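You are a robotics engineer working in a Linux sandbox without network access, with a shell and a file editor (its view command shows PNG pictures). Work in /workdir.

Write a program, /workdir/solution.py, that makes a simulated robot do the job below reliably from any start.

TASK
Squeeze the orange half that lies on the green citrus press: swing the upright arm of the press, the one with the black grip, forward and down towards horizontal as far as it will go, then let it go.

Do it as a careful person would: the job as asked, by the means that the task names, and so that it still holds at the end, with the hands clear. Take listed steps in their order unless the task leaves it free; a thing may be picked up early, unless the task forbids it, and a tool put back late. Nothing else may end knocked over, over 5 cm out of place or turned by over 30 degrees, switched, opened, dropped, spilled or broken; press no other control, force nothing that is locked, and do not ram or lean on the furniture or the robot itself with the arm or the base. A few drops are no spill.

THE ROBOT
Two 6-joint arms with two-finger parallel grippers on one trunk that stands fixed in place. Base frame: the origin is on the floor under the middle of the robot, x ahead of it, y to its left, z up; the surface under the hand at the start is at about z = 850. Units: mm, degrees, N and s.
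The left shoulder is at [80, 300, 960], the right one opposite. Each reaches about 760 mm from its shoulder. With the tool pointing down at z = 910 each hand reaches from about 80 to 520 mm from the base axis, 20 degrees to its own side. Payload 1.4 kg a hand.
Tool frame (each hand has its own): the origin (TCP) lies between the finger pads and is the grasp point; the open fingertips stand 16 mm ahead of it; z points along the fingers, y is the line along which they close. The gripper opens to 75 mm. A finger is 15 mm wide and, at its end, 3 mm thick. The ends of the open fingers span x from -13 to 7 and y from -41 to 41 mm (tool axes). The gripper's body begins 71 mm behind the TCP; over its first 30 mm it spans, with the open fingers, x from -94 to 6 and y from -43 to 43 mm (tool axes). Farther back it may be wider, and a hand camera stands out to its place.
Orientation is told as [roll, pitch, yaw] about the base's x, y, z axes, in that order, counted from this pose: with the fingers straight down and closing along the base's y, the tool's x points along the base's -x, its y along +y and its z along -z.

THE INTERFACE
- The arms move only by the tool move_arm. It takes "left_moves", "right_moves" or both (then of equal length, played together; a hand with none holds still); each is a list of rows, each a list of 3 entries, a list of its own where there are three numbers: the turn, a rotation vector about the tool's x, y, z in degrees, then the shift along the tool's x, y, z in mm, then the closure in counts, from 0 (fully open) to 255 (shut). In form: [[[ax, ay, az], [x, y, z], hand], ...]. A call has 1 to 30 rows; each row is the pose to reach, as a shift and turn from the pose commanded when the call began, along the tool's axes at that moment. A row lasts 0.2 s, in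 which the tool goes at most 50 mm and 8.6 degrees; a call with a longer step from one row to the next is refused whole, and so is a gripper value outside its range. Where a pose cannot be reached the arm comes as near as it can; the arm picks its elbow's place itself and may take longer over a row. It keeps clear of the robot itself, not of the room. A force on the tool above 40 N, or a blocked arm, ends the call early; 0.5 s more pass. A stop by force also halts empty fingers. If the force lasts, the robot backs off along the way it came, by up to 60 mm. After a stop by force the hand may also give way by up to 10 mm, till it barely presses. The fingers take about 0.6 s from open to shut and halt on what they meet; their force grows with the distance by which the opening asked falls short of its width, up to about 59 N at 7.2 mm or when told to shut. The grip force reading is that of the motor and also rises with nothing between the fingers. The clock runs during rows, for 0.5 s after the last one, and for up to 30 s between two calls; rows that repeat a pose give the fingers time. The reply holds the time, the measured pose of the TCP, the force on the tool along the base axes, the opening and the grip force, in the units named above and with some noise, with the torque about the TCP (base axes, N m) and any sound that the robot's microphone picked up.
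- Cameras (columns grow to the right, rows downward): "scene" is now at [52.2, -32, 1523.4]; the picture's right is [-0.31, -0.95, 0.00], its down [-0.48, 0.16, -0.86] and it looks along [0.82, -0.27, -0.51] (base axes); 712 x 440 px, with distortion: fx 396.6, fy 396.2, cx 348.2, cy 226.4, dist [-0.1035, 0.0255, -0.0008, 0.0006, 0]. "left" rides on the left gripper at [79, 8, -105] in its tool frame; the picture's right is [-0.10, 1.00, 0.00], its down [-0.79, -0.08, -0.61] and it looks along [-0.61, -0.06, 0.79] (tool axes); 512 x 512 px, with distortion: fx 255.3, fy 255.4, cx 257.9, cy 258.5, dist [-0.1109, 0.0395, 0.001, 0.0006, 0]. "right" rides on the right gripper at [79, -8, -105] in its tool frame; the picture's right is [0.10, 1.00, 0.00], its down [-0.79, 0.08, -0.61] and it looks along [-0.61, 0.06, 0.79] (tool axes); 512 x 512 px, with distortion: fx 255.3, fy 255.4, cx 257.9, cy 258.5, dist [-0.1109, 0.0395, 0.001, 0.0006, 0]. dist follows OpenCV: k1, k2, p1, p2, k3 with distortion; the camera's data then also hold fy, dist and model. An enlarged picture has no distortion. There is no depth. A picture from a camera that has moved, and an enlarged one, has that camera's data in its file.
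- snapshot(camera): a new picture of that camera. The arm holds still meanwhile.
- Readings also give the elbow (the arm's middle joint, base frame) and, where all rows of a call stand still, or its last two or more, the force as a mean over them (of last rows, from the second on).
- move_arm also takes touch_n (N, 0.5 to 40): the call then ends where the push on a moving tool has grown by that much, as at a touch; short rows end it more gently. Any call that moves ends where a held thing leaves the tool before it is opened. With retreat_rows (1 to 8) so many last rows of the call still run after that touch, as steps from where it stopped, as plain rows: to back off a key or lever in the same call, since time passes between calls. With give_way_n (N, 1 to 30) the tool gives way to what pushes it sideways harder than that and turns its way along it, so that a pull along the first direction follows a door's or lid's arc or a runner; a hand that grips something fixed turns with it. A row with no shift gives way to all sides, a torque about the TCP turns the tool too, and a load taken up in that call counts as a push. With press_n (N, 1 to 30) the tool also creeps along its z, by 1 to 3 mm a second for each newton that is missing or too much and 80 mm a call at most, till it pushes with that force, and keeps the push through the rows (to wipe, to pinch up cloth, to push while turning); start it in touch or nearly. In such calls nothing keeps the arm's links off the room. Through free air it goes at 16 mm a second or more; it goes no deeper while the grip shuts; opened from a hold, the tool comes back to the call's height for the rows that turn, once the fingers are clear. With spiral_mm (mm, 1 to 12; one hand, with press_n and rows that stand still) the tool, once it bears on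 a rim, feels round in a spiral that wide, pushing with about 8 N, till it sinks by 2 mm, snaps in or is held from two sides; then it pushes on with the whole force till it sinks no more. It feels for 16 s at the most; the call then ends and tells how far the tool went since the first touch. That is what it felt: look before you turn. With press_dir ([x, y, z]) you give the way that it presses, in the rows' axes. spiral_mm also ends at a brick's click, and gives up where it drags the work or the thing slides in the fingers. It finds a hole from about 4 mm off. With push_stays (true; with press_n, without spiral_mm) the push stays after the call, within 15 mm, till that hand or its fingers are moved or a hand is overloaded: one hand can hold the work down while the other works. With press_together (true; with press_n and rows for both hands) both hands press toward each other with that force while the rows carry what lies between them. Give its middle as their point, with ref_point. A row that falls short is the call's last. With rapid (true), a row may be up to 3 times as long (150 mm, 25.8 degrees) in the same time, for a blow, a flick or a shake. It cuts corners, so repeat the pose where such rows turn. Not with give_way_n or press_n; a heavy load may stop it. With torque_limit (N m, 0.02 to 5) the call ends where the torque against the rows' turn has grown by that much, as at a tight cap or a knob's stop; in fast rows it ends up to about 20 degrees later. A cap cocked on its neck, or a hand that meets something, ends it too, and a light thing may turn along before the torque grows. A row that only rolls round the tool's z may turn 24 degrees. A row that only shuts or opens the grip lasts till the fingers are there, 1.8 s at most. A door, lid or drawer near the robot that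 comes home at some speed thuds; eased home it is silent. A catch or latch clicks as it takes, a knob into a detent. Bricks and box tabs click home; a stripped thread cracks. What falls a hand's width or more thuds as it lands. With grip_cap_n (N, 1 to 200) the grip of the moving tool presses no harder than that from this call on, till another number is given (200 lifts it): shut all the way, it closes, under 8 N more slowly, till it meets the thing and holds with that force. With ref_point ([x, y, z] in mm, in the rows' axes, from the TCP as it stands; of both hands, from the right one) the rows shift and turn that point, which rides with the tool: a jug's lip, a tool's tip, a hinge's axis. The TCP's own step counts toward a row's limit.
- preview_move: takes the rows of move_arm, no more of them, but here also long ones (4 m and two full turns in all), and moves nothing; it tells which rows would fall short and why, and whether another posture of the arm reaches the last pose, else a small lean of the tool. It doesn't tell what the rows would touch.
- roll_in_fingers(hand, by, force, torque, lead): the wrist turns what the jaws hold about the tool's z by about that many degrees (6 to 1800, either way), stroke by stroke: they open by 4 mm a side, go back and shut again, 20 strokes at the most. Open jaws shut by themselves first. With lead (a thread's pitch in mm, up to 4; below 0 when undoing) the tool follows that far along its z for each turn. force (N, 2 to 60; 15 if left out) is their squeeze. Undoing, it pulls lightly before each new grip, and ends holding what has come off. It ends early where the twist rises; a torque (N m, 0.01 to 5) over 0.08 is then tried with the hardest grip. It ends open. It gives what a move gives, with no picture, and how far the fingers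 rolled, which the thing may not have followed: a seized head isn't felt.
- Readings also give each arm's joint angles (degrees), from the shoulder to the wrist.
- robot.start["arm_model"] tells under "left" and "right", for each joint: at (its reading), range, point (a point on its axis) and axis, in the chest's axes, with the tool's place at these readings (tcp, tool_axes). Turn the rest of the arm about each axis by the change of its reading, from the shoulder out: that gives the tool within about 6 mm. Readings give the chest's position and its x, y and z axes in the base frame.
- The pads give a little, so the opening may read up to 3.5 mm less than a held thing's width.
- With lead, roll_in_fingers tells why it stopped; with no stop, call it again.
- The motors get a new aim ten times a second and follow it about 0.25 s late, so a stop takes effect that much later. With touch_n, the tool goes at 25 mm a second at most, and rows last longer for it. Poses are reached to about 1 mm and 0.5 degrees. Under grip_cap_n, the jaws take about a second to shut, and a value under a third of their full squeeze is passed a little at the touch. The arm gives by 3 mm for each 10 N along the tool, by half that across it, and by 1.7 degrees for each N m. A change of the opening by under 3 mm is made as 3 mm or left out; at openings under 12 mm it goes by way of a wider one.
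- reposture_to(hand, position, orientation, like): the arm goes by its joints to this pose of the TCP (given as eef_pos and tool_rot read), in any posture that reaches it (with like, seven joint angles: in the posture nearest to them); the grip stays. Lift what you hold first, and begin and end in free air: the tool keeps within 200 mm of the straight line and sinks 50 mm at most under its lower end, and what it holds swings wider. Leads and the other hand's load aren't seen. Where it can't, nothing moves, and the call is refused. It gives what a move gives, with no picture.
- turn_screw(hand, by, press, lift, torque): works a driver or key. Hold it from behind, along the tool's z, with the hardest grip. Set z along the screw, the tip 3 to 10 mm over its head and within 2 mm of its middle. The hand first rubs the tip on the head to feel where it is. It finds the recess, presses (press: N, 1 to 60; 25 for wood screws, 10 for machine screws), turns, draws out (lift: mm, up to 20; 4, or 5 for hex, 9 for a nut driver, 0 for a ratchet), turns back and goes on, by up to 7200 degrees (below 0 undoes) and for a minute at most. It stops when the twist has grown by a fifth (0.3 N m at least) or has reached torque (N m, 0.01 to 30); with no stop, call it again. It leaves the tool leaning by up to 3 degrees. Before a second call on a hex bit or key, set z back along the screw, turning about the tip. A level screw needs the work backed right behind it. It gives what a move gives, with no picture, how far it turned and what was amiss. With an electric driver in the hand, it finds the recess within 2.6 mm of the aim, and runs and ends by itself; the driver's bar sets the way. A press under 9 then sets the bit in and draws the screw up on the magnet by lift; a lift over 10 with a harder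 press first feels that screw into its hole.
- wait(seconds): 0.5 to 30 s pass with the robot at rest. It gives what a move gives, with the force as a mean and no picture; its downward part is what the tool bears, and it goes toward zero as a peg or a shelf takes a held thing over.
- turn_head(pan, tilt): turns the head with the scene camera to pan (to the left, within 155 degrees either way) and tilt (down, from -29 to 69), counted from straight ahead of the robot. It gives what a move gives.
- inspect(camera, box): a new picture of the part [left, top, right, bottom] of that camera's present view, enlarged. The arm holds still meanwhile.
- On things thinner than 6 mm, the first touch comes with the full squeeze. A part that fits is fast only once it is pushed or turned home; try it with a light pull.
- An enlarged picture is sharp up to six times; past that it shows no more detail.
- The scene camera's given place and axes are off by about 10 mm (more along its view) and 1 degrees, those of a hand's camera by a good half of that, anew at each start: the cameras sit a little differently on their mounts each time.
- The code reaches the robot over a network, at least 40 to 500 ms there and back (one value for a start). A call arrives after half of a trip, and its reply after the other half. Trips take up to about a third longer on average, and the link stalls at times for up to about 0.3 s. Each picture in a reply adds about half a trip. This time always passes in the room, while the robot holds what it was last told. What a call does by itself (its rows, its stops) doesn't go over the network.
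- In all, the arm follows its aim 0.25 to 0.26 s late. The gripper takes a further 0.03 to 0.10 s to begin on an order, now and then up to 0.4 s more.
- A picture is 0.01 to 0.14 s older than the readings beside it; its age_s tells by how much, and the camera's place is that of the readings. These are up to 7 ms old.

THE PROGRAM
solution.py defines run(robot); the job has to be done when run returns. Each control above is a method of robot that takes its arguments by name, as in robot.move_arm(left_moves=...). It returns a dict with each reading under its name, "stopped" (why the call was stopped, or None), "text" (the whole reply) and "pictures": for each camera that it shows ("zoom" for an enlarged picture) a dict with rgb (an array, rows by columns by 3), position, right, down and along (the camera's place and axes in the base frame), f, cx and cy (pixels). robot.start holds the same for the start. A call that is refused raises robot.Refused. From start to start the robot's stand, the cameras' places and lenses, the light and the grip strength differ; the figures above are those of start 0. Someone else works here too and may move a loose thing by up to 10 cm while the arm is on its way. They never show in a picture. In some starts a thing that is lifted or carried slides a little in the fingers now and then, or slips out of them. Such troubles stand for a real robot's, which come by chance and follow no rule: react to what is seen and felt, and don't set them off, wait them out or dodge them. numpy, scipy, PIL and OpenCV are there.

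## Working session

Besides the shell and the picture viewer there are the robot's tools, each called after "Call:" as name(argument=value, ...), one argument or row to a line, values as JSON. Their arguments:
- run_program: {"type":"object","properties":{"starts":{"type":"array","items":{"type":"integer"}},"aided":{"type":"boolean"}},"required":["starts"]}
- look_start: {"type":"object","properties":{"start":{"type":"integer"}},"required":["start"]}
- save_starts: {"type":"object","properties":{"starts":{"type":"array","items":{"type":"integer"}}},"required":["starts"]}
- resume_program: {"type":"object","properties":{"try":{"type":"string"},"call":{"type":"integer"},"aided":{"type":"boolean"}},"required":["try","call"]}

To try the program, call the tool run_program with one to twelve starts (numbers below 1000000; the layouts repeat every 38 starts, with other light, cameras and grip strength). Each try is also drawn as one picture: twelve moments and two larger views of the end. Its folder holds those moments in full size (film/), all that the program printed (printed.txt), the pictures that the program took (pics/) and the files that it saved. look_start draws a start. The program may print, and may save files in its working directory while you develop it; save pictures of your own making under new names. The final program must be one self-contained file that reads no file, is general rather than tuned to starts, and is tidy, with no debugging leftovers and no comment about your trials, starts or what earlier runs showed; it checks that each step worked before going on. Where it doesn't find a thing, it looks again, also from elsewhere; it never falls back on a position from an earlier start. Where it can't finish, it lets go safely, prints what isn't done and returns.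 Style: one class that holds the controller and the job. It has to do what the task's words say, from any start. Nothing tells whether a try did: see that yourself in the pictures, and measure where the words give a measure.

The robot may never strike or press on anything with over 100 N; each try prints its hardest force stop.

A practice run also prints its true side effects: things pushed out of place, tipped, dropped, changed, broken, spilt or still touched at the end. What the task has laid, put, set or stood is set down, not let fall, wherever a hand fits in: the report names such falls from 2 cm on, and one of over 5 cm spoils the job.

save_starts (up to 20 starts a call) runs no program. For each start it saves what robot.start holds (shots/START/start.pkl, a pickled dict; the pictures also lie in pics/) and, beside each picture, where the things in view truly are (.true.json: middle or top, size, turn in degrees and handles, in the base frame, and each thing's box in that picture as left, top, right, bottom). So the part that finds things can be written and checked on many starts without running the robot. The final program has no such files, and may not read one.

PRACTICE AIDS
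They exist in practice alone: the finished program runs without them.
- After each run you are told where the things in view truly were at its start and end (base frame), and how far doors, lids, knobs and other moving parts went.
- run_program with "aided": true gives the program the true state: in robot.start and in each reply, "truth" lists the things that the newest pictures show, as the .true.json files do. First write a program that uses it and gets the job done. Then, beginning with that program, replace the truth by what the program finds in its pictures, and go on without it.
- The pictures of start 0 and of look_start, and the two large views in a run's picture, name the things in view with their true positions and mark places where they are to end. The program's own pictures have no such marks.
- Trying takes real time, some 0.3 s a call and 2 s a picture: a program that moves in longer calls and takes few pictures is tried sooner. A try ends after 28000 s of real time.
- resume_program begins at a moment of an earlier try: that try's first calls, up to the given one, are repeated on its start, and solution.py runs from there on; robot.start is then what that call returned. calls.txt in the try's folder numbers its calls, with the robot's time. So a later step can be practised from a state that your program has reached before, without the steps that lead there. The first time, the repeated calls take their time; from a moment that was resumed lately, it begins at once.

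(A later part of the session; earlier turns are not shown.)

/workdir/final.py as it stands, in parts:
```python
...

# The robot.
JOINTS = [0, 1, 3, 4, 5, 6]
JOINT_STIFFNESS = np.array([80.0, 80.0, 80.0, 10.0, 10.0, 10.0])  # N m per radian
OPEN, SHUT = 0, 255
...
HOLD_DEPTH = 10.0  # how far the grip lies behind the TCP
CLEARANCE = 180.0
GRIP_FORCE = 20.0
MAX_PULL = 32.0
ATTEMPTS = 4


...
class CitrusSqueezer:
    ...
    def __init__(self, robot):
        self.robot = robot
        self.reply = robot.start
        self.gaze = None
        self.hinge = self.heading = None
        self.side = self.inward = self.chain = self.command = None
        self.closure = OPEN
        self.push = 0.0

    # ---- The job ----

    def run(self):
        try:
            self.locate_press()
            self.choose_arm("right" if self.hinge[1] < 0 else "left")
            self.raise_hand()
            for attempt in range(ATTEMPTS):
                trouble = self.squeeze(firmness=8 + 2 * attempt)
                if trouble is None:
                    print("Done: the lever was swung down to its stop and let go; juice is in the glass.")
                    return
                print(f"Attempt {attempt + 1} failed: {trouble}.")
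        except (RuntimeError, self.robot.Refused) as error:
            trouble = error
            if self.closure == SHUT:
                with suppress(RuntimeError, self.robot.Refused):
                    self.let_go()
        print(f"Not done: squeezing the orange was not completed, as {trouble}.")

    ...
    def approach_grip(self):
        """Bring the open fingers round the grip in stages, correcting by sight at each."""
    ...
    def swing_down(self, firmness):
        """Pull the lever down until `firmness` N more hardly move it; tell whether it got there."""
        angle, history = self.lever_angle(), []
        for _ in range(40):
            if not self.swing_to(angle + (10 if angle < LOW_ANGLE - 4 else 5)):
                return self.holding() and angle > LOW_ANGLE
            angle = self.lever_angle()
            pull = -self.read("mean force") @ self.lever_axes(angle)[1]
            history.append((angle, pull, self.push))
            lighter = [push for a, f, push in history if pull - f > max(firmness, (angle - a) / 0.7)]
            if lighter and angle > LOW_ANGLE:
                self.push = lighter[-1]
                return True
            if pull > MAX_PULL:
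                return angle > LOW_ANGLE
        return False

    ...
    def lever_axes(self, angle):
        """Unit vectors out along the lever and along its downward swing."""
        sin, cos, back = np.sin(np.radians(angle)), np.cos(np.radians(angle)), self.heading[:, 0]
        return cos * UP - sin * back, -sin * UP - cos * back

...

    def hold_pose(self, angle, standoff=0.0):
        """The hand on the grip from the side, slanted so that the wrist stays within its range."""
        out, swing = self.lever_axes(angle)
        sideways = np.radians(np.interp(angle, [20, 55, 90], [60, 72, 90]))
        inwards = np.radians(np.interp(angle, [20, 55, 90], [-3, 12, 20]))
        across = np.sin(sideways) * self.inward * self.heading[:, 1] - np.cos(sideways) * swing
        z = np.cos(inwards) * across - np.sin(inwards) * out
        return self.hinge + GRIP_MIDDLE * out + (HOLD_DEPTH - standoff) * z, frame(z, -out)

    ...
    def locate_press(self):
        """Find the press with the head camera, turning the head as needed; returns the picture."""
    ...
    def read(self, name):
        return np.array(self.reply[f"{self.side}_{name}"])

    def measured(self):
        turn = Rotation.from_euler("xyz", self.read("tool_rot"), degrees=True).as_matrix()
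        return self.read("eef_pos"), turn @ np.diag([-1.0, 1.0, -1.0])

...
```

Call:
run_program(
  starts=[7,9],
  aided=true,
)

```text
start 7: the program ran to its end; ended at 125 s after 63 calls; force stops 0; side effects: none; picture: runs/012_start7/film.png
truly, at the start (base frame, mm): citrus press lever middle [616.0, -65.0, 1215.0], turned to -0.0 degrees (shut 0.0, open 71.0); orange half middle [450.0, -270.0, 868.0], turned 180.0 degrees; orange half middle [430.0, -380.0, 868.0], turned 180.0 degrees; lettuce leaf middle [450.0, -500.0, 867.0], turned 180.0 degrees; soda carafe middle [570.0, 440.0, 960.0], turned -180.0 degrees; filter carafe middle [608.0, 220.0, 915.0], turned 180.0 degrees; spinner basket middle [630.0, -370.0, 900.0], turned to 0.0 degrees (shut 0.0, open 360.0); salad spinner middle [641.0, -370.0, 917.0], turned -90.0 degrees; top sideboard drawer middle [536.0, -300.0, 667.0], slid to 0.0 (shut 0.0, open 368.0); spinner lid middle [627.0, -370.0, 989.0], turned to -0.0 degrees (shut 0.0, open 100.0); water filter funnel middle [630.0, 220.0, 1015.0], turned 180.0 degrees; salad spinner crank middle [630.0, -407.0, 1016.0], turned to 0.0 degrees (shut 0.0, open 360.0); juice glass middle [563.0, -65.0, 908.0], turned -180.0 degrees; orange half middle [563.0, -65.0, 1018.0], turned -180.0 degrees; citrus press middle [593.0, -65.0, 957.0], turned -90.0 degrees; soda maker head middle [577.0, 440.0, 1135.0], slid to 0.4 (shut 0.0, open 50.0)
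truly, at the end (base frame, mm): citrus press lever middle [618.0, -65.0, 1215.0], turned to -0.0 degrees (shut 0.0, open 71.0); soda carafe middle [570.0, 440.0, 960.0], turned -180.0 degrees; filter carafe middle [608.0, 220.0, 915.0], turned 180.0 degrees; water filter funnel middle [630.0, 220.0, 1015.0], turned 180.0 degrees; orange half middle [573.0, -65.0, 1018.0], turned 179.0 degrees; spinner lid middle [627.0, -370.0, 989.0], turned to -0.0 degrees (shut 0.0, open 100.0); salad spinner crank middle [630.0, -407.0, 1016.0], turned to 0.0 degrees (shut 0.0, open 360.0); soda maker head middle [577.0, 440.0, 1135.0], slid to 0.4 (shut 0.0, open 50.0); soda maker middle [620.0, 440.0, 1030.0], turned -90.0 degrees; toy lobster buoy middle [828.0, -198.0, 1092.0], turned -83.0 degrees; pine cone middle [827.0, -338.0, 1062.0], turned -90.0 degrees; juice glass middle [567.0, -65.0, 908.0], turned 180.0 degrees; citrus press middle [595.0, -65.0, 957.0], turned -90.0 degrees; toy lobster buoy middle [826.0, -70.0, 1092.0], turned -104.0 degrees; salad spinner middle [641.0, -370.0, 917.0], turned -90.0 degrees; spinner basket middle [630.0, -370.0, 900.0], turned to 0.0 degrees (shut 0.0, open 360.0)
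truly, parts that move: citrus press lever turns from 0 (shut) to 71 (open) degrees: -0 at the start, -0 to 69.7 on the way, -0 at the end; spinner basket turns from 0 (shut) to 360 (open) degrees: 0 at the start, 0 to 0 on the way, 0 at the end; top sideboard drawer slides from 0 (shut) to 368 (open) mm: 0 at the start, 0 to 0 on the way, 0 at the end; spinner lid turns from 0 (shut) to 100 (open) degrees: -0 at the start, -0 to -0 on the way, -0 at the end; salad spinner crank turns from 0 (shut) to 360 (open) degrees: 0 at the start, 0 to 0 on the way, 0 at the end; soda maker head slides from 0 (shut) to 50 (open) mm: 0.4 at the start, 0.4 to 0.4 on the way, 0.4 at the end; left sideboard door turns from 0 (shut) to 108 (open) degrees: 0 at the start, 0 to 0 on the way, 0 at the end
Attempt 1 failed: the lever did not come down to its stop.
Done: the lever was swung down to its stop and let go; juice is in the glass.

start 9: the program ran to its end; ended at 137 s after 62 calls; force stops 0; side effects: none; picture: runs/012_start9/film.png
truly, at the start (base frame, mm): citrus press lever middle [616.0, 35.0, 1215.0], turned to -0.0 degrees (shut 0.0, open 71.0); orange half middle [430.0, -280.0, 868.0], turned 180.0 degrees; lettuce leaf middle [450.0, -400.0, 867.0], turned 180.0 degrees; orange half middle [450.0, -170.0, 868.0], turned 180.0 degrees; filter carafe middle [608.0, 320.0, 915.0], turned 180.0 degrees; lettuce leaf middle [450.0, -490.0, 867.0], turned -180.0 degrees; water filter funnel middle [630.0, 320.0, 1015.0], turned 180.0 degrees; soda carafe middle [570.0, 540.0, 960.0], turned -180.0 degrees; juice glass middle [563.0, 35.0, 908.0], turned -180.0 degrees; spinner basket middle [630.0, -270.0, 900.0], turned to 0.0 degrees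 (shut 0.0, open 360.0); top sideboard drawer middle [536.0, -200.0, 667.0], slid to 0.0 (shut 0.0, open 368.0); salad spinner middle [641.0, -270.0, 917.0], turned -90.0 degrees; orange half middle [563.0, 35.0, 1018.0], turned -180.0 degrees; spinner lid middle [627.0, -270.0, 989.0], turned to -0.0 degrees (shut 0.0, open 100.0); citrus press middle [593.0, 35.0, 957.0], turned -90.0 degrees; salad spinner crank middle [630.0, -307.0, 1016.0], turned to 0.0 degrees (shut 0.0, open 360.0)
truly, at the end (base frame, mm): citrus press lever middle [618.0, 35.0, 1215.0], turned to -0.0 degrees (shut 0.0, open 71.0); orange half middle [430.0, -280.0, 868.0], turned 180.0 degrees; lettuce leaf middle [450.0, -400.0, 867.0], turned 180.0 degrees; orange half middle [450.0, -170.0, 868.0], turned 180.0 degrees; lettuce leaf middle [450.0, -490.0, 867.0], turned -180.0 degrees; orange half middle [568.0, 35.0, 1018.0], turned 180.0 degrees; water filter funnel middle [630.0, 320.0, 1015.0], turned 180.0 degrees; spinner basket middle [630.0, -270.0, 900.0], turned to 0.0 degrees (shut 0.0, open 360.0); top sideboard drawer middle [536.0, -200.0, 667.0], slid to 0.0 (shut 0.0, open 368.0); salad spinner middle [641.0, -270.0, 917.0], turned -90.0 degrees; spinner lid middle [627.0, -270.0, 989.0], turned to -0.0 degrees (shut 0.0, open 100.0); salad spinner crank middle [630.0, -307.0, 1016.0], turned to 0.0 degrees (shut 0.0, open 360.0); toy lobster buoy middle [826.0, 30.0, 1092.0], turned -104.0 degrees; juice glass middle [565.0, 35.0, 908.0], turned -180.0 degrees; citrus press middle [595.0, 35.0, 957.0], turned -90.0 degrees; calendar sheet middle [846.0, 260.0, 1485.0], its own corners [[845.0, 350.0, 1320.0], [845.0, 170.0, 1320.0], [845.0, 170.0, 1650.0], [845.0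, 350.0, 1650.0]], 4% lying open
truly, parts that move: citrus press lever turns from 0 (shut) to 71 (open) degrees: -0 at the start, -0 to 69.6 on the way, -0 at the end; spinner basket turns from 0 (shut) to 360 (open) degrees: 0 at the start, 0 to 0 on the way, 0 at the end; top sideboard drawer slides from 0 (shut) to 368 (open) mm: 0 at the start, 0 to 0 on the way, 0 at the end; spinner lid turns from 0 (shut) to 100 (open) degrees: -0 at the start, -0 to -0 on the way, -0 at the end; salad spinner crank turns from 0 (shut) to 360 (open) degrees: 0 at the start, 0 to 0 on the way, 0 at the end; soda maker head slides from 0 (shut) to 50 (open) mm: 0.4 at the start, 0.4 to 0.4 on the way, 0.4 at the end; slow cooker heat dial turns from 210 (shut) to 0 (open) degrees: 210 at the start, 210 to 210 on the way, 210 at the end; soda maker gas button slides from 0 (shut) to 3 (open) mm: -0 at the start, -0 to -0 on the way, -0 at the end
Attempt 1 failed: the lever did not come down to its stop.
Done: the lever was swung down to its stop and let go; juice is in the glass.
```

```bash
cd /workdir && python3 - <<'E'
s=open('final.py').read()
s=s.replace('''# The robot.
JOINTS = [0, 1, 3, 4, 5, 6]
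''','''# The robot.
JOINTS = [0, 1, 3, 4, 5, 6]  # the six of an arm's seven readings that move
''')
s=s.replace('''CLEARANCE = 180.0
''','''CLEARANCE = 180.0  # how far from the grip the hand waits, before and after
''')
s=s.replace('''        self.push = 0.0

    # ---- The job''','''        self.push = 0.0  # the force that the lever needs where it stands

    # ---- The job''')
s=s.replace('''        self.locate_press()
        if not self.approach_grip():''','''        self.locate_press()  # it may have been moved while the hand was on its way
        if not self.approach_grip():''')
s=s.replace('''    def hold_pose(self, angle, standoff=0.0):
        """The hand on the grip from the side, slanted so that the wrist stays within its range."""''','''    def hold_pose(self, angle, standoff=0.0):
        """The hand on the grip, or short of it, from the side and slanted to suit the wrist."""''')
s=s.replace('''        sideways = np.radians(np.interp(angle, [20, 55, 90], [60, 72, 90]))
        inwards = np.radians(np.interp(angle, [20, 55, 90], [-3, 12, 20]))
        across = np.sin(sideways) * self.inward * self.heading[:, 1] - np.cos(sideways) * swing
        z = np.cos(inwards) * across - np.sin(inwards) * out
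''','''        azimuth = np.radians(np.interp(angle, [20, 55, 90], [60, 72, 90]))
        dip = np.radians(np.interp(angle, [20, 55, 90], [-3, 12, 20]))
        across = np.sin(azimuth) * self.inward * self.heading[:, 1] - np.cos(azimuth) * swing
        z = np.cos(dip) * across - np.sin(dip) * out
''')
s=s.replace('''            lighter = [push for a, f, push in history if pull - f > max(firmness, (angle - a) / 0.7)]
''','''            lighter = [push for earlier_angle, earlier_pull, push in history
                       if pull - earlier_pull > max(firmness, (angle - earlier_angle) / STALL_YIELD)]
''')
s=s.replace('''MAX_PULL = 32.0
''','''MAX_PULL = 32.0
STALL_YIELD = 0.7  # degrees per N: a lever that yields less has stopped
''')
open('final.py','w').write(s)
E
cp final.py solution.py; python3 -m pyflakes solution.py 2>&1 | head; awk 'length>120' solution.py; sed -n '1,55p;90,250p' solution.py
```

```text
python3.13: No module named pyflakes
"""Squeeze the orange half that lies on the lever citrus press.

The head camera finds the press and a hand camera guides the fingers onto its black grip. The arm
swings the lever down until it stops on the orange, eases the sprung lever back up and lets go.
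Juice in the glass confirms the job.

Units are mm, degrees and N. A pose is a pair: position and rotation matrix, in the base frame.
"""

from contextlib import suppress

import cv2
import numpy as np
from scipy.ndimage import map_coordinates
from scipy.optimize import least_squares, minimize
from scipy.spatial.transform import Rotation

UP = np.array([0.0, 0.0, 1.0])
COUNTER_Z = 850.0

# The robot.
JOINTS = [0, 1, 3, 4, 5, 6]  # the six of an arm's seven readings that move
JOINT_STIFFNESS = np.array([80.0, 80.0, 80.0, 10.0, 10.0, 10.0])  # N m per radian
OPEN, SHUT = 0, 255
GAZES = [(0, 36), (-25, 30), (25, 30), (0, 48), (0, 20)]  # head pan and tilt

# The press in its own frame: origin at the lever's hinge, x towards its back, z up.
HINGE_HEIGHT = 224.0
BASE_BOX = ([-207, 33], [-85, 85], [-224, -210])
COLUMN_BOX = ([-18, 18], [-15, 15], [-110, -9])
ORANGE_CENTRE = np.array([-117.0, 0.0, -74.0])
ORANGE_PROFILE = [(0, 37), (14, 34), (26, 26), (34, 14)]  # height and radius
GLASS_FLOOR = np.array([-117.0, 0.0, -212.0])
GRIP_MIDDLE, GRIP_LENGTH, GRIP_RADIUS, ROD_RADIUS = 220.0, 80.0, 14.0, 7.0

# The lever, with angles counted forward from the vertical.
REST_ANGLE = 20.0
LOW_ANGLE = 78.0  # only a stall beyond this can be the lever meeting the orange
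LEAN = np.array([-np.sin(np.radians(REST_ANGLE)), 0.0, np.cos(np.radians(REST_ANGLE))])

# The job.
HOLD_DEPTH = 10.0  # how far the grip lies behind the TCP
CLEARANCE = 180.0  # how far from the grip the hand waits, before and after
GRIP_FORCE = 20.0
MAX_PULL = 32.0
STALL_YIELD = 0.7  # degrees per N: a lever that yields less has stopped
ATTEMPTS = 4


def unit(vector):
    return vector / np.linalg.norm(vector)


def frame(z, x):
    """The rotation with that z axis and its x axis as near as possible to the given one."""


PRESS_PARTS = [
    ("green", grid(*BASE_BOX)),
    ("green", grid(*COLUMN_BOX)),
    ("orange", rings(ORANGE_CENTRE, UP, ORANGE_PROFILE)),
    ("dark", rings(GRIP_MIDDLE * LEAN, LEAN, [(s * GRIP_LENGTH / 2, GRIP_RADIUS) for s in (-1, 1)])),
]


class CitrusSqueezer:
    """The controller of one arm and the head, and the job done with them."""

    def __init__(self, robot):
        self.robot = robot
        self.reply = robot.start
        self.gaze = None
        self.hinge = self.heading = None
        self.side = self.inward = self.chain = self.command = None
        self.closure = OPEN
        self.push = 0.0  # the force that the lever needs where it stands

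    # ---- The job ----

    def run(self):
        try:
            self.locate_press()
            self.choose_arm("right" if self.hinge[1] < 0 else "left")
            self.raise_hand()
            for attempt in range(ATTEMPTS):
                trouble = self.squeeze(firmness=8 + 2 * attempt)
                if trouble is None:
                    print("Done: the lever was swung down to its stop and let go; juice is in the glass.")
                    return
                print(f"Attempt {attempt + 1} failed: {trouble}.")
        except (RuntimeError, self.robot.Refused) as error:
            trouble = error
            if self.closure == SHUT:
                with suppress(RuntimeError, self.robot.Refused):
                    self.let_go()
        print(f"Not done: squeezing the orange was not completed, as {trouble}.")

    def raise_hand(self):
        """Lift the hand off the counter and point it forward, beside the press."""
        (_, y, z), turn = self.command
        self.travel((np.array([300.0, y, z + 100]), turn))
        self.travel((np.array([350.0, y, COUNTER_Z + 320]), frame(np.array([1.0, 0.0, -0.55]), -UP)))

    def squeeze(self, firmness):
        """One go at the lever, ending with the hand clear. Returns what went wrong, or None."""
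        self.locate_press()
        self.travel(self.hold_pose(REST_ANGLE, CLEARANCE))
        self.locate_press()  # it may have been moved while the hand was on its way
        if not self.approach_grip():
            trouble = "the hand did not get to the black grip"
        elif not self.shut_on_grip():
            trouble = "the fingers missed the black grip"
        elif not self.swing_down(firmness):
            trouble = "the lever did not come down to its stop"
        else:
            trouble = None
        self.let_go()
        if trouble is None and not self.sees_juice():
            trouble = "no juice shows in the glass"
        return trouble

    def approach_grip(self):
        """Bring the open fingers round the grip in stages, correcting by sight at each."""
        for standoff, reach in ((120, 56), (55, 28), (0, 24)):
            for aside in (0, 1, -1):
                position, turn = self.hold_pose(REST_ANGLE, standoff)
                position = position + aside * (8 + standoff / 4) * turn[:, 1]
                if not self.move((position, turn), step=15, rest=2):
                    return False
                if self.locate_grip(reach):
                    break
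            else:
                return False
        hold = self.hold_pose(REST_ANGLE)
        return self.move(hold, step=10, rest=2) and self.reached(hold, 15)

    def shut_on_grip(self):
        self.closure, self.push = SHUT, 0.0
        shut = self.move(self.command, rest=3, grip_cap_n=GRIP_FORCE)
        return shut and abs(self.read("grip_width") - 2 * GRIP_RADIUS) < 10

    def swing_down(self, firmness):
        """Pull the lever down until `firmness` N more hardly move it; tell whether it got there."""
        angle, history = self.lever_angle(), []
        for _ in range(40):
            if not self.swing_to(angle + (10 if angle < LOW_ANGLE - 4 else 5)):
                return self.holding() and angle > LOW_ANGLE
            angle = self.lever_angle()
            pull = -self.read("mean force") @ self.lever_axes(angle)[1]
            history.append((angle, pull, self.push))
            lighter = [push for earlier_angle, earlier_pull, push in history
                       if pull - earlier_pull > max(firmness, (angle - earlier_angle) / STALL_YIELD)]
            if lighter and angle > LOW_ANGLE:
                self.push = lighter[-1]
                return True
            if pull > MAX_PULL:
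                return angle > LOW_ANGLE
        return False

    def ease_up(self):
        """Guide the lever back to rest, so that its spring cannot slam it there."""
        for _ in range(15):
            if not self.holding():
                return
            goal = max(REST_ANGLE, self.lever_angle() - 13)
            if self.swing_to(goal) and goal == REST_ANGLE:
                self.move(self.hold_pose(REST_ANGLE - 2), step=10, rest=2)
                return

    def let_go(self):
        """Release the lever gently and back the open hand away from it."""
        self.ease_up()
        self.closure = OPEN
        if not any(self.move(self.command, rest=3) and self.read("grip_width") > 60 for _ in range(3)):
            raise RuntimeError("the fingers do not open")
        position, turn = self.command
        standoff = (self.hold_pose(REST_ANGLE)[0] - position) @ turn[:, 2]
        self.travel((position - np.clip(CLEARANCE - standoff, 0, CLEARANCE) * turn[:, 2], turn))

    # ---- The lever ----

    def lever_axes(self, angle):
        """Unit vectors out along the lever and along its downward swing."""
        sin, cos, back = np.sin(np.radians(angle)), np.cos(np.radians(angle)), self.heading[:, 0]
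        return cos * UP - sin * back, -sin * UP - cos * back

    def lever_angle(self):
        position, turn = self.measured()
        arm = position - HOLD_DEPTH * turn[:, 2] - self.hinge
        return np.degrees(np.arctan2(-arm @ self.heading[:, 0], arm @ UP))

    def holding(self):
        return self.closure == SHUT and self.read("grip_width") > GRIP_RADIUS

    def hold_pose(self, angle, standoff=0.0):
        """The hand on the grip, or short of it, from the side and slanted to suit the wrist."""
        out, swing = self.lever_axes(angle)
        azimuth = np.radians(np.interp(angle, [20, 55, 90], [60, 72, 90]))
        dip = np.radians(np.interp(angle, [20, 55, 90], [-3, 12, 20]))
        across = np.sin(azimuth) * self.inward * self.heading[:, 1] - np.cos(azimuth) * swing
        z = np.cos(dip) * across - np.sin(dip) * out
        return self.hinge + GRIP_MIDDLE * out + (HOLD_DEPTH - standoff) * z, frame(z, -out)

    def swing_to(self, goal):
        """Lead the lever towards an angle; tell whether the arm went freely and still holds it.

        The arm is soft, so it is aimed beyond the hold pose by as much as its joints give under
        the push that the lever needs. That push is learnt from how far the lever lags.
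        """
        joints = self.inverse(self.hold_pose(goal))
        torques = self.forward(joints)[2] @ self.lever_axes(goal)[1] / 1000
        give = torques / JOINT_STIFFNESS
        low, high = self.chain["range"].T
        aim = self.forward(np.clip(joints + np.degrees(self.push * give), low + 2, high - 2))[:2]
        if not self.move(aim, step=12, spin=3, rest=3):
            self.push = 0.0
```

```bash
cd /workdir && python3 - <<'E'
s=open('final.py').read()
s=s.replace('''            pull = -self.read("mean force") @ self.lever_axes(angle)[1]
''','''            pull = -self.force() @ self.lever_axes(angle)[1]
''')
s=s.replace('''    def measured(self):
''','''    def force(self):
        """The force on the tool; its mean at rest where the reply gives one."""
        return self.read("mean force" if f"{self.side}_mean force" in self.reply else "force")

    def measured(self):
''')
open('final.py','w').write(s)
E
cp final.py solution.py; python3 -c "import solution"; grep -n -E "open\(|truth|log\b|_log" solution.py; wc -l solution.py; md5sum solution.py
```

```text
306:        log_red, log_green, log_blue = np.log(image + 10).transpose(2, 0, 1)
309:        picture["dark"] = -np.log(image.mean(2) + 10) / 0.6
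453 solution.py
7072c3b1058e3136fc9fd7987bc2d215  solution.py
```

Call:
run_program(
  starts=[2001,3517,48213,7704,91230,15566,604118,333333,27849,850412,1290,56071],
)

```text
start 2001: the program ran to its end; ended at 75 s after 39 calls; force stops 0; side effects: none; picture: runs/013_start2001/film.png
truly, at the start (base frame, mm): citrus press lever middle [616.0, 35.0, 1215.0], turned to -0.0 degrees (shut 0.0, open 71.0); orange half middle [430.0, -280.0, 868.0], turned 180.0 degrees; lettuce leaf middle [450.0, -400.0, 867.0], turned 180.0 degrees; orange half middle [450.0, -170.0, 868.0], turned 180.0 degrees; filter carafe middle [608.0, 320.0, 915.0], turned 180.0 degrees; lettuce leaf middle [450.0, -490.0, 867.0], turned -180.0 degrees; water filter funnel middle [630.0, 320.0, 1015.0], turned 180.0 degrees; soda carafe middle [570.0, 540.0, 960.0], turned -180.0 degrees; juice glass middle [563.0, 35.0, 908.0], turned -180.0 degrees; spinner basket middle [630.0, -270.0, 900.0], turned to 0.0 degrees (shut 0.0, open 360.0); top sideboard drawer middle [536.0, -200.0, 667.0], slid to 0.0 (shut 0.0, open 368.0); salad spinner middle [641.0, -270.0, 917.0], turned -90.0 degrees; orange half middle [563.0, 35.0, 1018.0], turned -180.0 degrees; spinner lid middle [627.0, -270.0, 989.0], turned to -0.0 degrees (shut 0.0, open 100.0); citrus press middle [593.0, 35.0, 957.0], turned -90.0 degrees; salad spinner crank middle [630.0, -307.0, 1016.0], turned to 0.0 degrees (shut 0.0, open 360.0)
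truly, at the end (base frame, mm): citrus press lever middle [616.0, 35.0, 1215.0], turned to -0.0 degrees (shut 0.0, open 71.0); orange half middle [430.0, -280.0, 868.0], turned 180.0 degrees; lettuce leaf middle [450.0, -400.0, 867.0], turned 180.0 degrees; orange half middle [450.0, -170.0, 868.0], turned 180.0 degrees; lettuce leaf middle [450.0, -490.0, 867.0], turned -180.0 degrees; orange half middle [563.0, 35.0, 1018.0], turned -180.0 degrees; water filter funnel middle [630.0, 320.0, 1015.0], turned 180.0 degrees; spinner basket middle [630.0, -270.0, 900.0], turned to 0.0 degrees (shut 0.0, open 360.0); top sideboard drawer middle [536.0, -200.0, 667.0], slid to 0.0 (shut 0.0, open 368.0); salad spinner middle [641.0, -270.0, 917.0], turned -90.0 degrees; spinner lid middle [627.0, -270.0, 989.0], turned to -0.0 degrees (shut 0.0, open 100.0); salad spinner crank middle [630.0, -307.0, 1016.0], turned to 0.0 degrees (shut 0.0, open 360.0); toy lobster buoy middle [826.0, 30.0, 1092.0], turned -104.0 degrees; juice glass middle [563.0, 35.0, 908.0], turned -180.0 degrees; citrus press middle [593.0, 35.0, 957.0], turned -90.0 degrees; calendar sheet middle [846.0, 260.0, 1485.0], its own corners [[845.0, 350.0, 1320.0], [845.0, 170.0, 1320.0], [845.0, 170.0, 1650.0], [845.0, 350.0, 1650.0]], 4% lying open
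truly, parts that move: citrus press lever turns from 0 (shut) to 71 (open) degrees: -0 at the start, -0 to 69.6 on the way, -0 at the end; spinner basket turns from 0 (shut) to 360 (open) degrees: 0 at the start, 0 to 0 on the way, 0 at the end; top sideboard drawer slides from 0 (shut) to 368 (open) mm: 0 at the start, 0 to 0 on the way, 0 at the end; spinner lid turns from 0 (shut) to 100 (open) degrees: -0 at the start, -0 to -0 on the way, -0 at the end; salad spinner crank turns from 0 (shut) to 360 (open) degrees: 0 at the start, 0 to 0 on the way, 0 at the end; soda maker head slides from 0 (shut) to 50 (open) mm: 0.4 at the start, 0.4 to 0.4 on the way, 0.4 at the end; slow cooker heat dial turns from 210 (shut) to 0 (open) degrees: 210 at the start, 210 to 210 on the way, 210 at the end
Done: the lever was swung down to its stop and let go; juice is in the glass.

start 3517: the program ran to its end; ended at 73 s after 37 calls; force stops 0; side effects: none; picture: runs/013_start3517/film.png
truly, at the start (base frame, mm): citrus press lever middle [616.0, 35.0, 1215.0], turned to -0.0 degrees (shut 0.0, open 71.0); orange half middle [430.0, -280.0, 868.0], turned 180.0 degrees; lettuce leaf middle [450.0, -400.0, 867.0], turned 180.0 degrees; orange half middle [450.0, -170.0, 868.0], turned 180.0 degrees; filter carafe middle [608.0, 320.0, 915.0], turned 180.0 degrees; lettuce leaf middle [450.0, -490.0, 867.0], turned -180.0 degrees; water filter funnel middle [630.0, 320.0, 1015.0], turned 180.0 degrees; soda carafe middle [570.0, 540.0, 960.0], turned -180.0 degrees; juice glass middle [563.0, 35.0, 908.0], turned -180.0 degrees; spinner basket middle [630.0, -270.0, 900.0], turned to 0.0 degrees (shut 0.0, open 360.0); top sideboard drawer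 middle [536.0, -200.0, 667.0], slid to 0.0 (shut 0.0, open 368.0); orange half middle [563.0, 35.0, 1018.0], turned -180.0 degrees; salad spinner middle [641.0, -270.0, 917.0], turned -90.0 degrees; spinner lid middle [627.0, -270.0, 989.0], turned to -0.0 degrees (shut 0.0, open 100.0); citrus press middle [593.0, 35.0, 957.0], turned -90.0 degrees; salad spinner crank middle [630.0, -307.0, 1016.0], turned to 0.0 degrees (shut 0.0, open 360.0)
truly, at the end (base frame, mm): citrus press lever middle [616.0, 35.0, 1215.0], turned to -0.0 degrees (shut 0.0, open 71.0); orange half middle [430.0, -280.0, 868.0], turned 180.0 degrees; lettuce leaf middle [450.0, -400.0, 867.0], turned 180.0 degrees; orange half middle [450.0, -170.0, 868.0], turned 180.0 degrees; lettuce leaf middle [450.0, -490.0, 867.0], turned -180.0 degrees; orange half middle [563.0, 35.0, 1018.0], turned -180.0 degrees; water filter funnel middle [630.0, 320.0, 1015.0], turned 180.0 degrees; spinner basket middle [630.0, -270.0, 900.0], turned to 0.0 degrees (shut 0.0, open 360.0); top sideboard drawer middle [536.0, -200.0, 667.0], slid to 0.0 (shut 0.0, open 368.0); salad spinner middle [641.0, -270.0, 917.0], turned -90.0 degrees; spinner lid middle [627.0, -270.0, 989.0], turned to -0.0 degrees (shut 0.0, open 100.0); salad spinner crank middle [630.0, -307.0, 1016.0], turned to 0.0 degrees (shut 0.0, open 360.0); toy lobster buoy middle [826.0, 30.0, 1092.0], turned -104.0 degrees; juice glass middle [563.0, 35.0, 908.0], turned -180.0 degrees; citrus press middle [593.0, 35.0, 957.0], turned -90.0 degrees; filter carafe middle [608.0, 320.0, 915.0], turned 180.0 degrees
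truly, parts that move: citrus press lever turns from 0 (shut) to 71 (open) degrees: -0 at the start, -0 to 69.6 on the way, -0 at the end; spinner basket turns from 0 (shut) to 360 (open) degrees: 0 at the start, 0 to 0 on the way, 0 at the end; top sideboard drawer slides from 0 (shut) to 368 (open) mm: 0 at the start, 0 to 0 on the way, 0 at the end; spinner lid turns from 0 (shut) to 100 (open) degrees: -0 at the start, -0 to -0 on the way, -0 at the end; salad spinner crank turns from 0 (shut) to 360 (open) degrees: 0 at the start, 0 to 0 on the way, 0 at the end; soda maker head slides from 0 (shut) to 50 (open) mm: 0.4 at the start, 0.4 to 0.4 on the way, 0.4 at the end; slow cooker heat dial turns from 210 (shut) to 0 (open) degrees: 210 at the start, 210 to 210 on the way, 210 at the end
Done: the lever was swung down to its stop and let go; juice is in the glass.

start 48213: the program ran to its end; ended at 72 s after 39 calls; force stops 0; side effects: none; picture: runs/013_start48213/film.png
truly, at the start (base frame, mm): citrus press lever middle [566.0, -15.0, 1215.0], turned to -0.0 degrees (shut 0.0, open 71.0); orange half middle [380.0, -330.0, 868.0], turned 180.0 degrees; orange half middle [400.0, -220.0, 868.0], turned 180.0 degrees; lettuce leaf middle [400.0, -450.0, 867.0], turned 180.0 degrees; lettuce leaf middle [400.0, -540.0, 867.0], turned -180.0 degrees; filter carafe middle [558.0, 270.0, 915.0], turned 180.0 degrees; spinner basket middle [580.0, -320.0, 900.0], turned to 0.0 degrees (shut 0.0, open 360.0); salad spinner middle [591.0, -320.0, 917.0], turned -90.0 degrees; top sideboard drawer middle [486.0, -250.0, 667.0], slid to 0.0 (shut 0.0, open 368.0); spinner lid middle [577.0, -320.0, 989.0], turned to -0.0 degrees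 (shut 0.0, open 100.0); soda carafe middle [520.0, 490.0, 960.0], turned -180.0 degrees; water filter funnel middle [580.0, 270.0, 1015.0], turned 180.0 degrees; salad spinner crank middle [580.0, -357.0, 1016.0], turned to 0.0 degrees (shut 0.0, open 360.0); juice glass middle [513.0, -15.0, 908.0], turned -180.0 degrees; orange half middle [513.0, -15.0, 1018.0], turned -180.0 degrees; soda maker head middle [527.0, 490.0, 1135.0], slid to 0.4 (shut 0.0, open 50.0)
truly, at the end (base frame, mm): citrus press lever middle [566.0, -15.0, 1215.0], turned to -0.0 degrees (shut 0.0, open 71.0); filter carafe middle [558.0, 270.0, 915.0], turned 180.0 degrees; orange half middle [513.0, -15.0, 1018.0], turned 180.0 degrees; soda carafe middle [520.0, 490.0, 960.0], turned -180.0 degrees; water filter funnel middle [580.0, 270.0, 1015.0], turned 180.0 degrees; spinner lid middle [577.0, -320.0, 989.0], turned to -0.0 degrees (shut 0.0, open 100.0); salad spinner crank middle [580.0, -357.0, 1016.0], turned to 0.0 degrees (shut 0.0, open 360.0); toy lobster buoy middle [778.0, -148.0, 1092.0], turned -83.0 degrees; toy lobster buoy middle [776.0, -20.0, 1092.0], turned -104.0 degrees; pine cone middle [777.0, -288.0, 1062.0], turned -90.0 degrees; juice glass middle [513.0, -15.0, 908.0], turned 180.0 degrees; citrus press middle [543.0, -15.0, 957.0], turned -90.0 degrees; soda maker head middle [527.0, 490.0, 1135.0], slid to 0.4 (shut 0.0, open 50.0); salad spinner middle [591.0, -320.0, 917.0], turned -90.0 degrees; soda maker middle [570.0, 490.0, 1030.0], turned -90.0 degrees; spinner basket middle [580.0, -320.0, 900.0], turned to 0.0 degrees (shut 0.0, open 360.0)
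truly, parts that move: citrus press lever turns from 0 (shut) to 71 (open) degrees: -0 at the start, -0 to 69.5 on the way, -0 at the end; spinner basket turns from 0 (shut) to 360 (open) degrees: 0 at the start, 0 to 0 on the way, 0 at the end; top sideboard drawer slides from 0 (shut) to 368 (open) mm: 0 at the start, 0 to 0 on the way, 0 at the end; spinner lid turns from 0 (shut) to 100 (open) degrees: -0 at the start, -0 to -0 on the way, -0 at the end; salad spinner crank turns from 0 (shut) to 360 (open) degrees: 0 at the start, 0 to 0 on the way, 0 at the end; soda maker head slides from 0 (shut) to 50 (open) mm: 0.4 at the start, 0.4 to 0.4 on the way, 0.4 at the end; left sideboard door turns from 0 (shut) to 108 (open) degrees: 0 at the start, 0 to 0 on the way, 0 at the end
Done: the lever was swung down to its stop and let go; juice is in the glass.

start 7704: the program ran to its end; ended at 83 s after 38 calls; force stops 0; side effects: none; picture: runs/013_start7704/film.png
truly, at the start (base frame, mm): citrus press lever middle [616.0, 35.0, 1215.0], turned to -0.0 degrees (shut 0.0, open 71.0); orange half middle [430.0, -280.0, 868.0], turned 180.0 degrees; lettuce leaf middle [450.0, -400.0, 867.0], turned 180.0 degrees; orange half middle [450.0, -170.0, 868.0], turned 180.0 degrees; filter carafe middle [608.0, 320.0, 915.0], turned 180.0 degrees; lettuce leaf middle [450.0, -490.0, 867.0], turned -180.0 degrees; water filter funnel middle [630.0, 320.0, 1015.0], turned 180.0 degrees; soda carafe middle [570.0, 540.0, 960.0], turned -180.0 degrees; juice glass middle [563.0, 35.0, 908.0], turned -180.0 degrees; spinner basket middle [630.0, -270.0, 900.0], turned to 0.0 degrees (shut 0.0, open 360.0); top sideboard drawer middle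 [536.0, -200.0, 667.0], slid to 0.0 (shut 0.0, open 368.0); salad spinner middle [641.0, -270.0, 917.0], turned -90.0 degrees; orange half middle [563.0, 35.0, 1018.0], turned -180.0 degrees; spinner lid middle [627.0, -270.0, 989.0], turned to -0.0 degrees (shut 0.0, open 100.0); citrus press middle [593.0, 35.0, 957.0], turned -90.0 degrees; salad spinner crank middle [630.0, -307.0, 1016.0], turned to 0.0 degrees (shut 0.0, open 360.0)
truly, at the end (base frame, mm): citrus press lever middle [616.0, 35.0, 1215.0], turned to -0.0 degrees (shut 0.0, open 71.0); orange half middle [430.0, -280.0, 868.0], turned 180.0 degrees; lettuce leaf middle [450.0, -400.0, 867.0], turned 180.0 degrees; orange half middle [450.0, -170.0, 868.0], turned 180.0 degrees; lettuce leaf middle [450.0, -490.0, 867.0], turned -180.0 degrees; orange half middle [563.0, 35.0, 1018.0], turned -180.0 degrees; water filter funnel middle [630.0, 320.0, 1015.0], turned 180.0 degrees; spinner basket middle [630.0, -270.0, 900.0], turned to 0.0 degrees (shut 0.0, open 360.0); top sideboard drawer middle [536.0, -200.0, 667.0], slid to 0.0 (shut 0.0, open 368.0); salad spinner middle [641.0, -270.0, 917.0], turned -90.0 degrees; spinner lid middle [627.0, -270.0, 989.0], turned to -0.0 degrees (shut 0.0, open 100.0); salad spinner crank middle [630.0, -307.0, 1016.0], turned to 0.0 degrees (shut 0.0, open 360.0); juice glass middle [563.0, 35.0, 908.0], turned -180.0 degrees; citrus press middle [593.0, 35.0, 957.0], turned -90.0 degrees; toy lobster buoy middle [826.0, 30.0, 1092.0], turned -104.0 degrees; filter carafe middle [608.0, 320.0, 915.0], turned 180.0 degrees
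truly, parts that move: citrus press lever turns from 0 (shut) to 71 (open) degrees: -0 at the start, -0 to 69.6 on the way, -0 at the end; spinner basket turns from 0 (shut) to 360 (open) degrees: 0 at the start, 0 to 0 on the way, 0 at the end; top sideboard drawer slides from 0 (shut) to 368 (open) mm: 0 at the start, 0 to 0 on the way, 0 at the end; spinner lid turns from 0 (shut) to 100 (open) degrees: -0 at the start, -0 to -0 on the way, -0 at the end; salad spinner crank turns from 0 (shut) to 360 (open) degrees: 0 at the start, 0 to 0 on the way, 0 at the end; soda maker head slides from 0 (shut) to 50 (open) mm: 0.4 at the start, 0.4 to 0.4 on the way, 0.4 at the end; slow cooker heat dial turns from 210 (shut) to 0 (open) degrees: 210 at the start, 210 to 210 on the way, 210 at the end
Done: the lever was swung down to its stop and let go; juice is in the glass.

start 91230: the program ran to its end; ended at 73 s after 35 calls; force stops 0; side effects: none; picture: runs/013_start91230/film.png
truly, at the start (base frame, mm): citrus press lever middle [616.0, -65.0, 1215.0], turned to -0.0 degrees (shut 0.0, open 71.0); orange half middle [450.0, -270.0, 868.0], turned 180.0 degrees; orange half middle [430.0, -380.0, 868.0], turned 180.0 degrees; lettuce leaf middle [450.0, -500.0, 867.0], turned 180.0 degrees; soda carafe middle [570.0, 440.0, 960.0], turned -180.0 degrees; filter carafe middle [608.0, 220.0, 915.0], turned 180.0 degrees; spinner basket middle [630.0, -370.0, 900.0], turned to 0.0 degrees (shut 0.0, open 360.0); salad spinner middle [641.0, -370.0, 917.0], turned -90.0 degrees; top sideboard drawer middle [536.0, -300.0, 667.0], slid to 0.0 (shut 0.0, open 368.0); spinner lid middle [627.0, -370.0, 989.0], turned to -0.0 degrees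 (shut 0.0, open 100.0); water filter funnel middle [630.0, 220.0, 1015.0], turned 180.0 degrees; juice glass middle [563.0, -65.0, 908.0], turned -180.0 degrees; salad spinner crank middle [630.0, -407.0, 1016.0], turned to 0.0 degrees (shut 0.0, open 360.0); orange half middle [563.0, -65.0, 1018.0], turned -180.0 degrees; citrus press middle [593.0, -65.0, 957.0], turned -90.0 degrees; soda maker head middle [577.0, 440.0, 1135.0], slid to 0.4 (shut 0.0, open 50.0)
truly, at the end (base frame, mm): citrus press lever middle [616.0, -65.0, 1215.0], turned to -0.0 degrees (shut 0.0, open 71.0); soda carafe middle [570.0, 440.0, 960.0], turned -180.0 degrees; filter carafe middle [608.0, 220.0, 915.0], turned 180.0 degrees; water filter funnel middle [630.0, 220.0, 1015.0], turned 180.0 degrees; orange half middle [563.0, -65.0, 1018.0], turned 180.0 degrees; spinner lid middle [627.0, -370.0, 989.0], turned to -0.0 degrees (shut 0.0, open 100.0); salad spinner crank middle [630.0, -407.0, 1016.0], turned to 0.0 degrees (shut 0.0, open 360.0); toy lobster buoy middle [828.0, -198.0, 1092.0], turned -83.0 degrees; soda maker head middle [577.0, 440.0, 1135.0], slid to 0.4 (shut 0.0, open 50.0); soda maker middle [620.0, 440.0, 1030.0], turned -90.0 degrees; pine cone middle [827.0, -338.0, 1062.0], turned -90.0 degrees; toy lobster buoy middle [826.0, -70.0, 1092.0], turned -104.0 degrees; juice glass middle [563.0, -65.0, 908.0], turned 180.0 degrees; citrus press middle [593.0, -65.0, 957.0], turned -90.0 degrees; salad spinner middle [641.0, -370.0, 917.0], turned -90.0 degrees; spinner basket middle [630.0, -370.0, 900.0], turned to 0.0 degrees (shut 0.0, open 360.0)
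truly, parts that move: citrus press lever turns from 0 (shut) to 71 (open) degrees: -0 at the start, -0 to 69.5 on the way, -0 at the end; spinner basket turns from 0 (shut) to 360 (open) degrees: 0 at the start, 0 to 0 on the way, 0 at the end; top sideboard drawer slides from 0 (shut) to 368 (open) mm: 0 at the start, 0 to 0 on the way, 0 at the end; spinner lid turns from 0 (shut) to 100 (open) degrees: -0 at the start, -0 to -0 on the way, -0 at the end; salad spinner crank turns from 0 (shut) to 360 (open) degrees: 0 at the start, 0 to 0 on the way, 0 at the end; soda maker head slides from 0 (shut) to 50 (open) mm: 0.4 at the start, 0.4 to 0.4 on the way, 0.4 at the end; left sideboard door turns from 0 (shut) to 108 (open) degrees: 0 at the start, 0 to 0 on the way, 0 at the end
Done: the lever was swung down to its stop and let go; juice is in the glass.

start 15566: the program ran to its end; ended at 77 s after 39 calls; force stops 0; side effects: none; picture: runs/013_start15566/film.png
truly, at the start (base frame, mm): citrus press lever middle [566.0, -65.0, 1215.0], turned to -0.0 degrees (shut 0.0, open 71.0); orange half middle [400.0, -270.0, 868.0], turned 180.0 degrees; orange half middle [380.0, -380.0, 868.0], turned 180.0 degrees; lettuce leaf middle [400.0, -500.0, 867.0], turned 180.0 degrees; soda carafe middle [520.0, 440.0, 960.0], turned -180.0 degrees; filter carafe middle [558.0, 220.0, 915.0], turned 180.0 degrees; top sideboard drawer middle [486.0, -300.0, 667.0], slid to 0.0 (shut 0.0, open 368.0); spinner basket middle [580.0, -370.0, 900.0], turned to 0.0 degrees (shut 0.0, open 360.0); salad spinner middle [591.0, -370.0, 917.0], turned -90.0 degrees; spinner lid middle [577.0, -370.0, 989.0], turned to -0.0 degrees (shut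 0.0, open 100.0); water filter funnel middle [580.0, 220.0, 1015.0], turned 180.0 degrees; juice glass middle [513.0, -65.0, 908.0], turned -180.0 degrees; salad spinner crank middle [580.0, -407.0, 1016.0], turned to 0.0 degrees (shut 0.0, open 360.0); orange half middle [513.0, -65.0, 1018.0], turned -180.0 degrees; citrus press middle [543.0, -65.0, 957.0], turned -90.0 degrees; soda maker head middle [527.0, 440.0, 1135.0], slid to 0.4 (shut 0.0, open 50.0)
truly, at the end (base frame, mm): citrus press lever middle [566.0, -65.0, 1215.0], turned to -0.0 degrees (shut 0.0, open 71.0); soda carafe middle [520.0, 440.0, 960.0], turned -180.0 degrees; orange half middle [513.0, -65.0, 1018.0], turned 180.0 degrees; filter carafe middle [558.0, 220.0, 915.0], turned 180.0 degrees; water filter funnel middle [580.0, 220.0, 1015.0], turned 180.0 degrees; spinner lid middle [577.0, -370.0, 989.0], turned to -0.0 degrees (shut 0.0, open 100.0); salad spinner crank middle [580.0, -407.0, 1016.0], turned to 0.0 degrees (shut 0.0, open 360.0); toy lobster buoy middle [778.0, -198.0, 1092.0], turned -83.0 degrees; soda maker head middle [527.0, 440.0, 1135.0], slid to 0.4 (shut 0.0, open 50.0); toy lobster buoy middle [776.0, -70.0, 1092.0], turned -104.0 degrees; pine cone middle [777.0, -338.0, 1062.0], turned -90.0 degrees; juice glass middle [513.0, -65.0, 908.0], turned 180.0 degrees; citrus press middle [543.0, -65.0, 957.0], turned -90.0 degrees; soda maker middle [570.0, 440.0, 1030.0], turned -90.0 degrees; salad spinner middle [591.0, -370.0, 917.0], turned -90.0 degrees; spinner basket middle [580.0, -370.0, 900.0], turned to 0.0 degrees (shut 0.0, open 360.0)
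truly, parts that move: citrus press lever turns from 0 (shut) to 71 (open) degrees: -0 at the start, -0 to 69.6 on the way, -0 at the end; top sideboard drawer slides from 0 (shut) to 368 (open) mm: 0 at the start, 0 to 0 on the way, 0 at the end; spinner basket turns from 0 (shut) to 360 (open) degrees: 0 at the start, 0 to 0 on the way, 0 at the end; spinner lid turns from 0 (shut) to 100 (open) degrees: -0 at the start, -0 to -0 on the way, -0 at the end; salad spinner crank turns from 0 (shut) to 360 (open) degrees: 0 at the start, 0 to 0 on the way, 0 at the end; soda maker head slides from 0 (shut) to 50 (open) mm: 0.4 at the start, 0.4 to 0.4 on the way, 0.4 at the end; left sideboard door turns from 0 (shut) to 108 (open) degrees: 0 at the start, 0 to 0 on the way, 0 at the end
Done: the lever was swung down to its stop and let go; juice is in the glass.

start 604118: the program ran to its end; ended at 74 s after 38 calls; force stops 0; side effects: none; picture: runs/013_start604118/film.png
truly, at the start (base frame, mm): citrus press lever middle [616.0, -65.0, 1215.0], turned to -0.0 degrees (shut 0.0, open 71.0); orange half middle [450.0, -270.0, 868.0], turned 180.0 degrees; orange half middle [430.0, -380.0, 868.0], turned 180.0 degrees; lettuce leaf middle [450.0, -500.0, 867.0], turned 180.0 degrees; soda carafe middle [570.0, 440.0, 960.0], turned -180.0 degrees; filter carafe middle [608.0, 220.0, 915.0], turned 180.0 degrees; spinner basket middle [630.0, -370.0, 900.0], turned to 0.0 degrees (shut 0.0, open 360.0); salad spinner middle [641.0, -370.0, 917.0], turned -90.0 degrees; top sideboard drawer middle [536.0, -300.0, 667.0], slid to 0.0 (shut 0.0, open 368.0); spinner lid middle [627.0, -370.0, 989.0], turned to -0.0 degrees (shut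 0.0, open 100.0); water filter funnel middle [630.0, 220.0, 1015.0], turned 180.0 degrees; salad spinner crank middle [630.0, -407.0, 1016.0], turned to 0.0 degrees (shut 0.0, open 360.0); juice glass middle [563.0, -65.0, 908.0], turned -180.0 degrees; orange half middle [563.0, -65.0, 1018.0], turned -180.0 degrees; citrus press middle [593.0, -65.0, 957.0], turned -90.0 degrees; soda maker head middle [577.0, 440.0, 1135.0], slid to 0.4 (shut 0.0, open 50.0)
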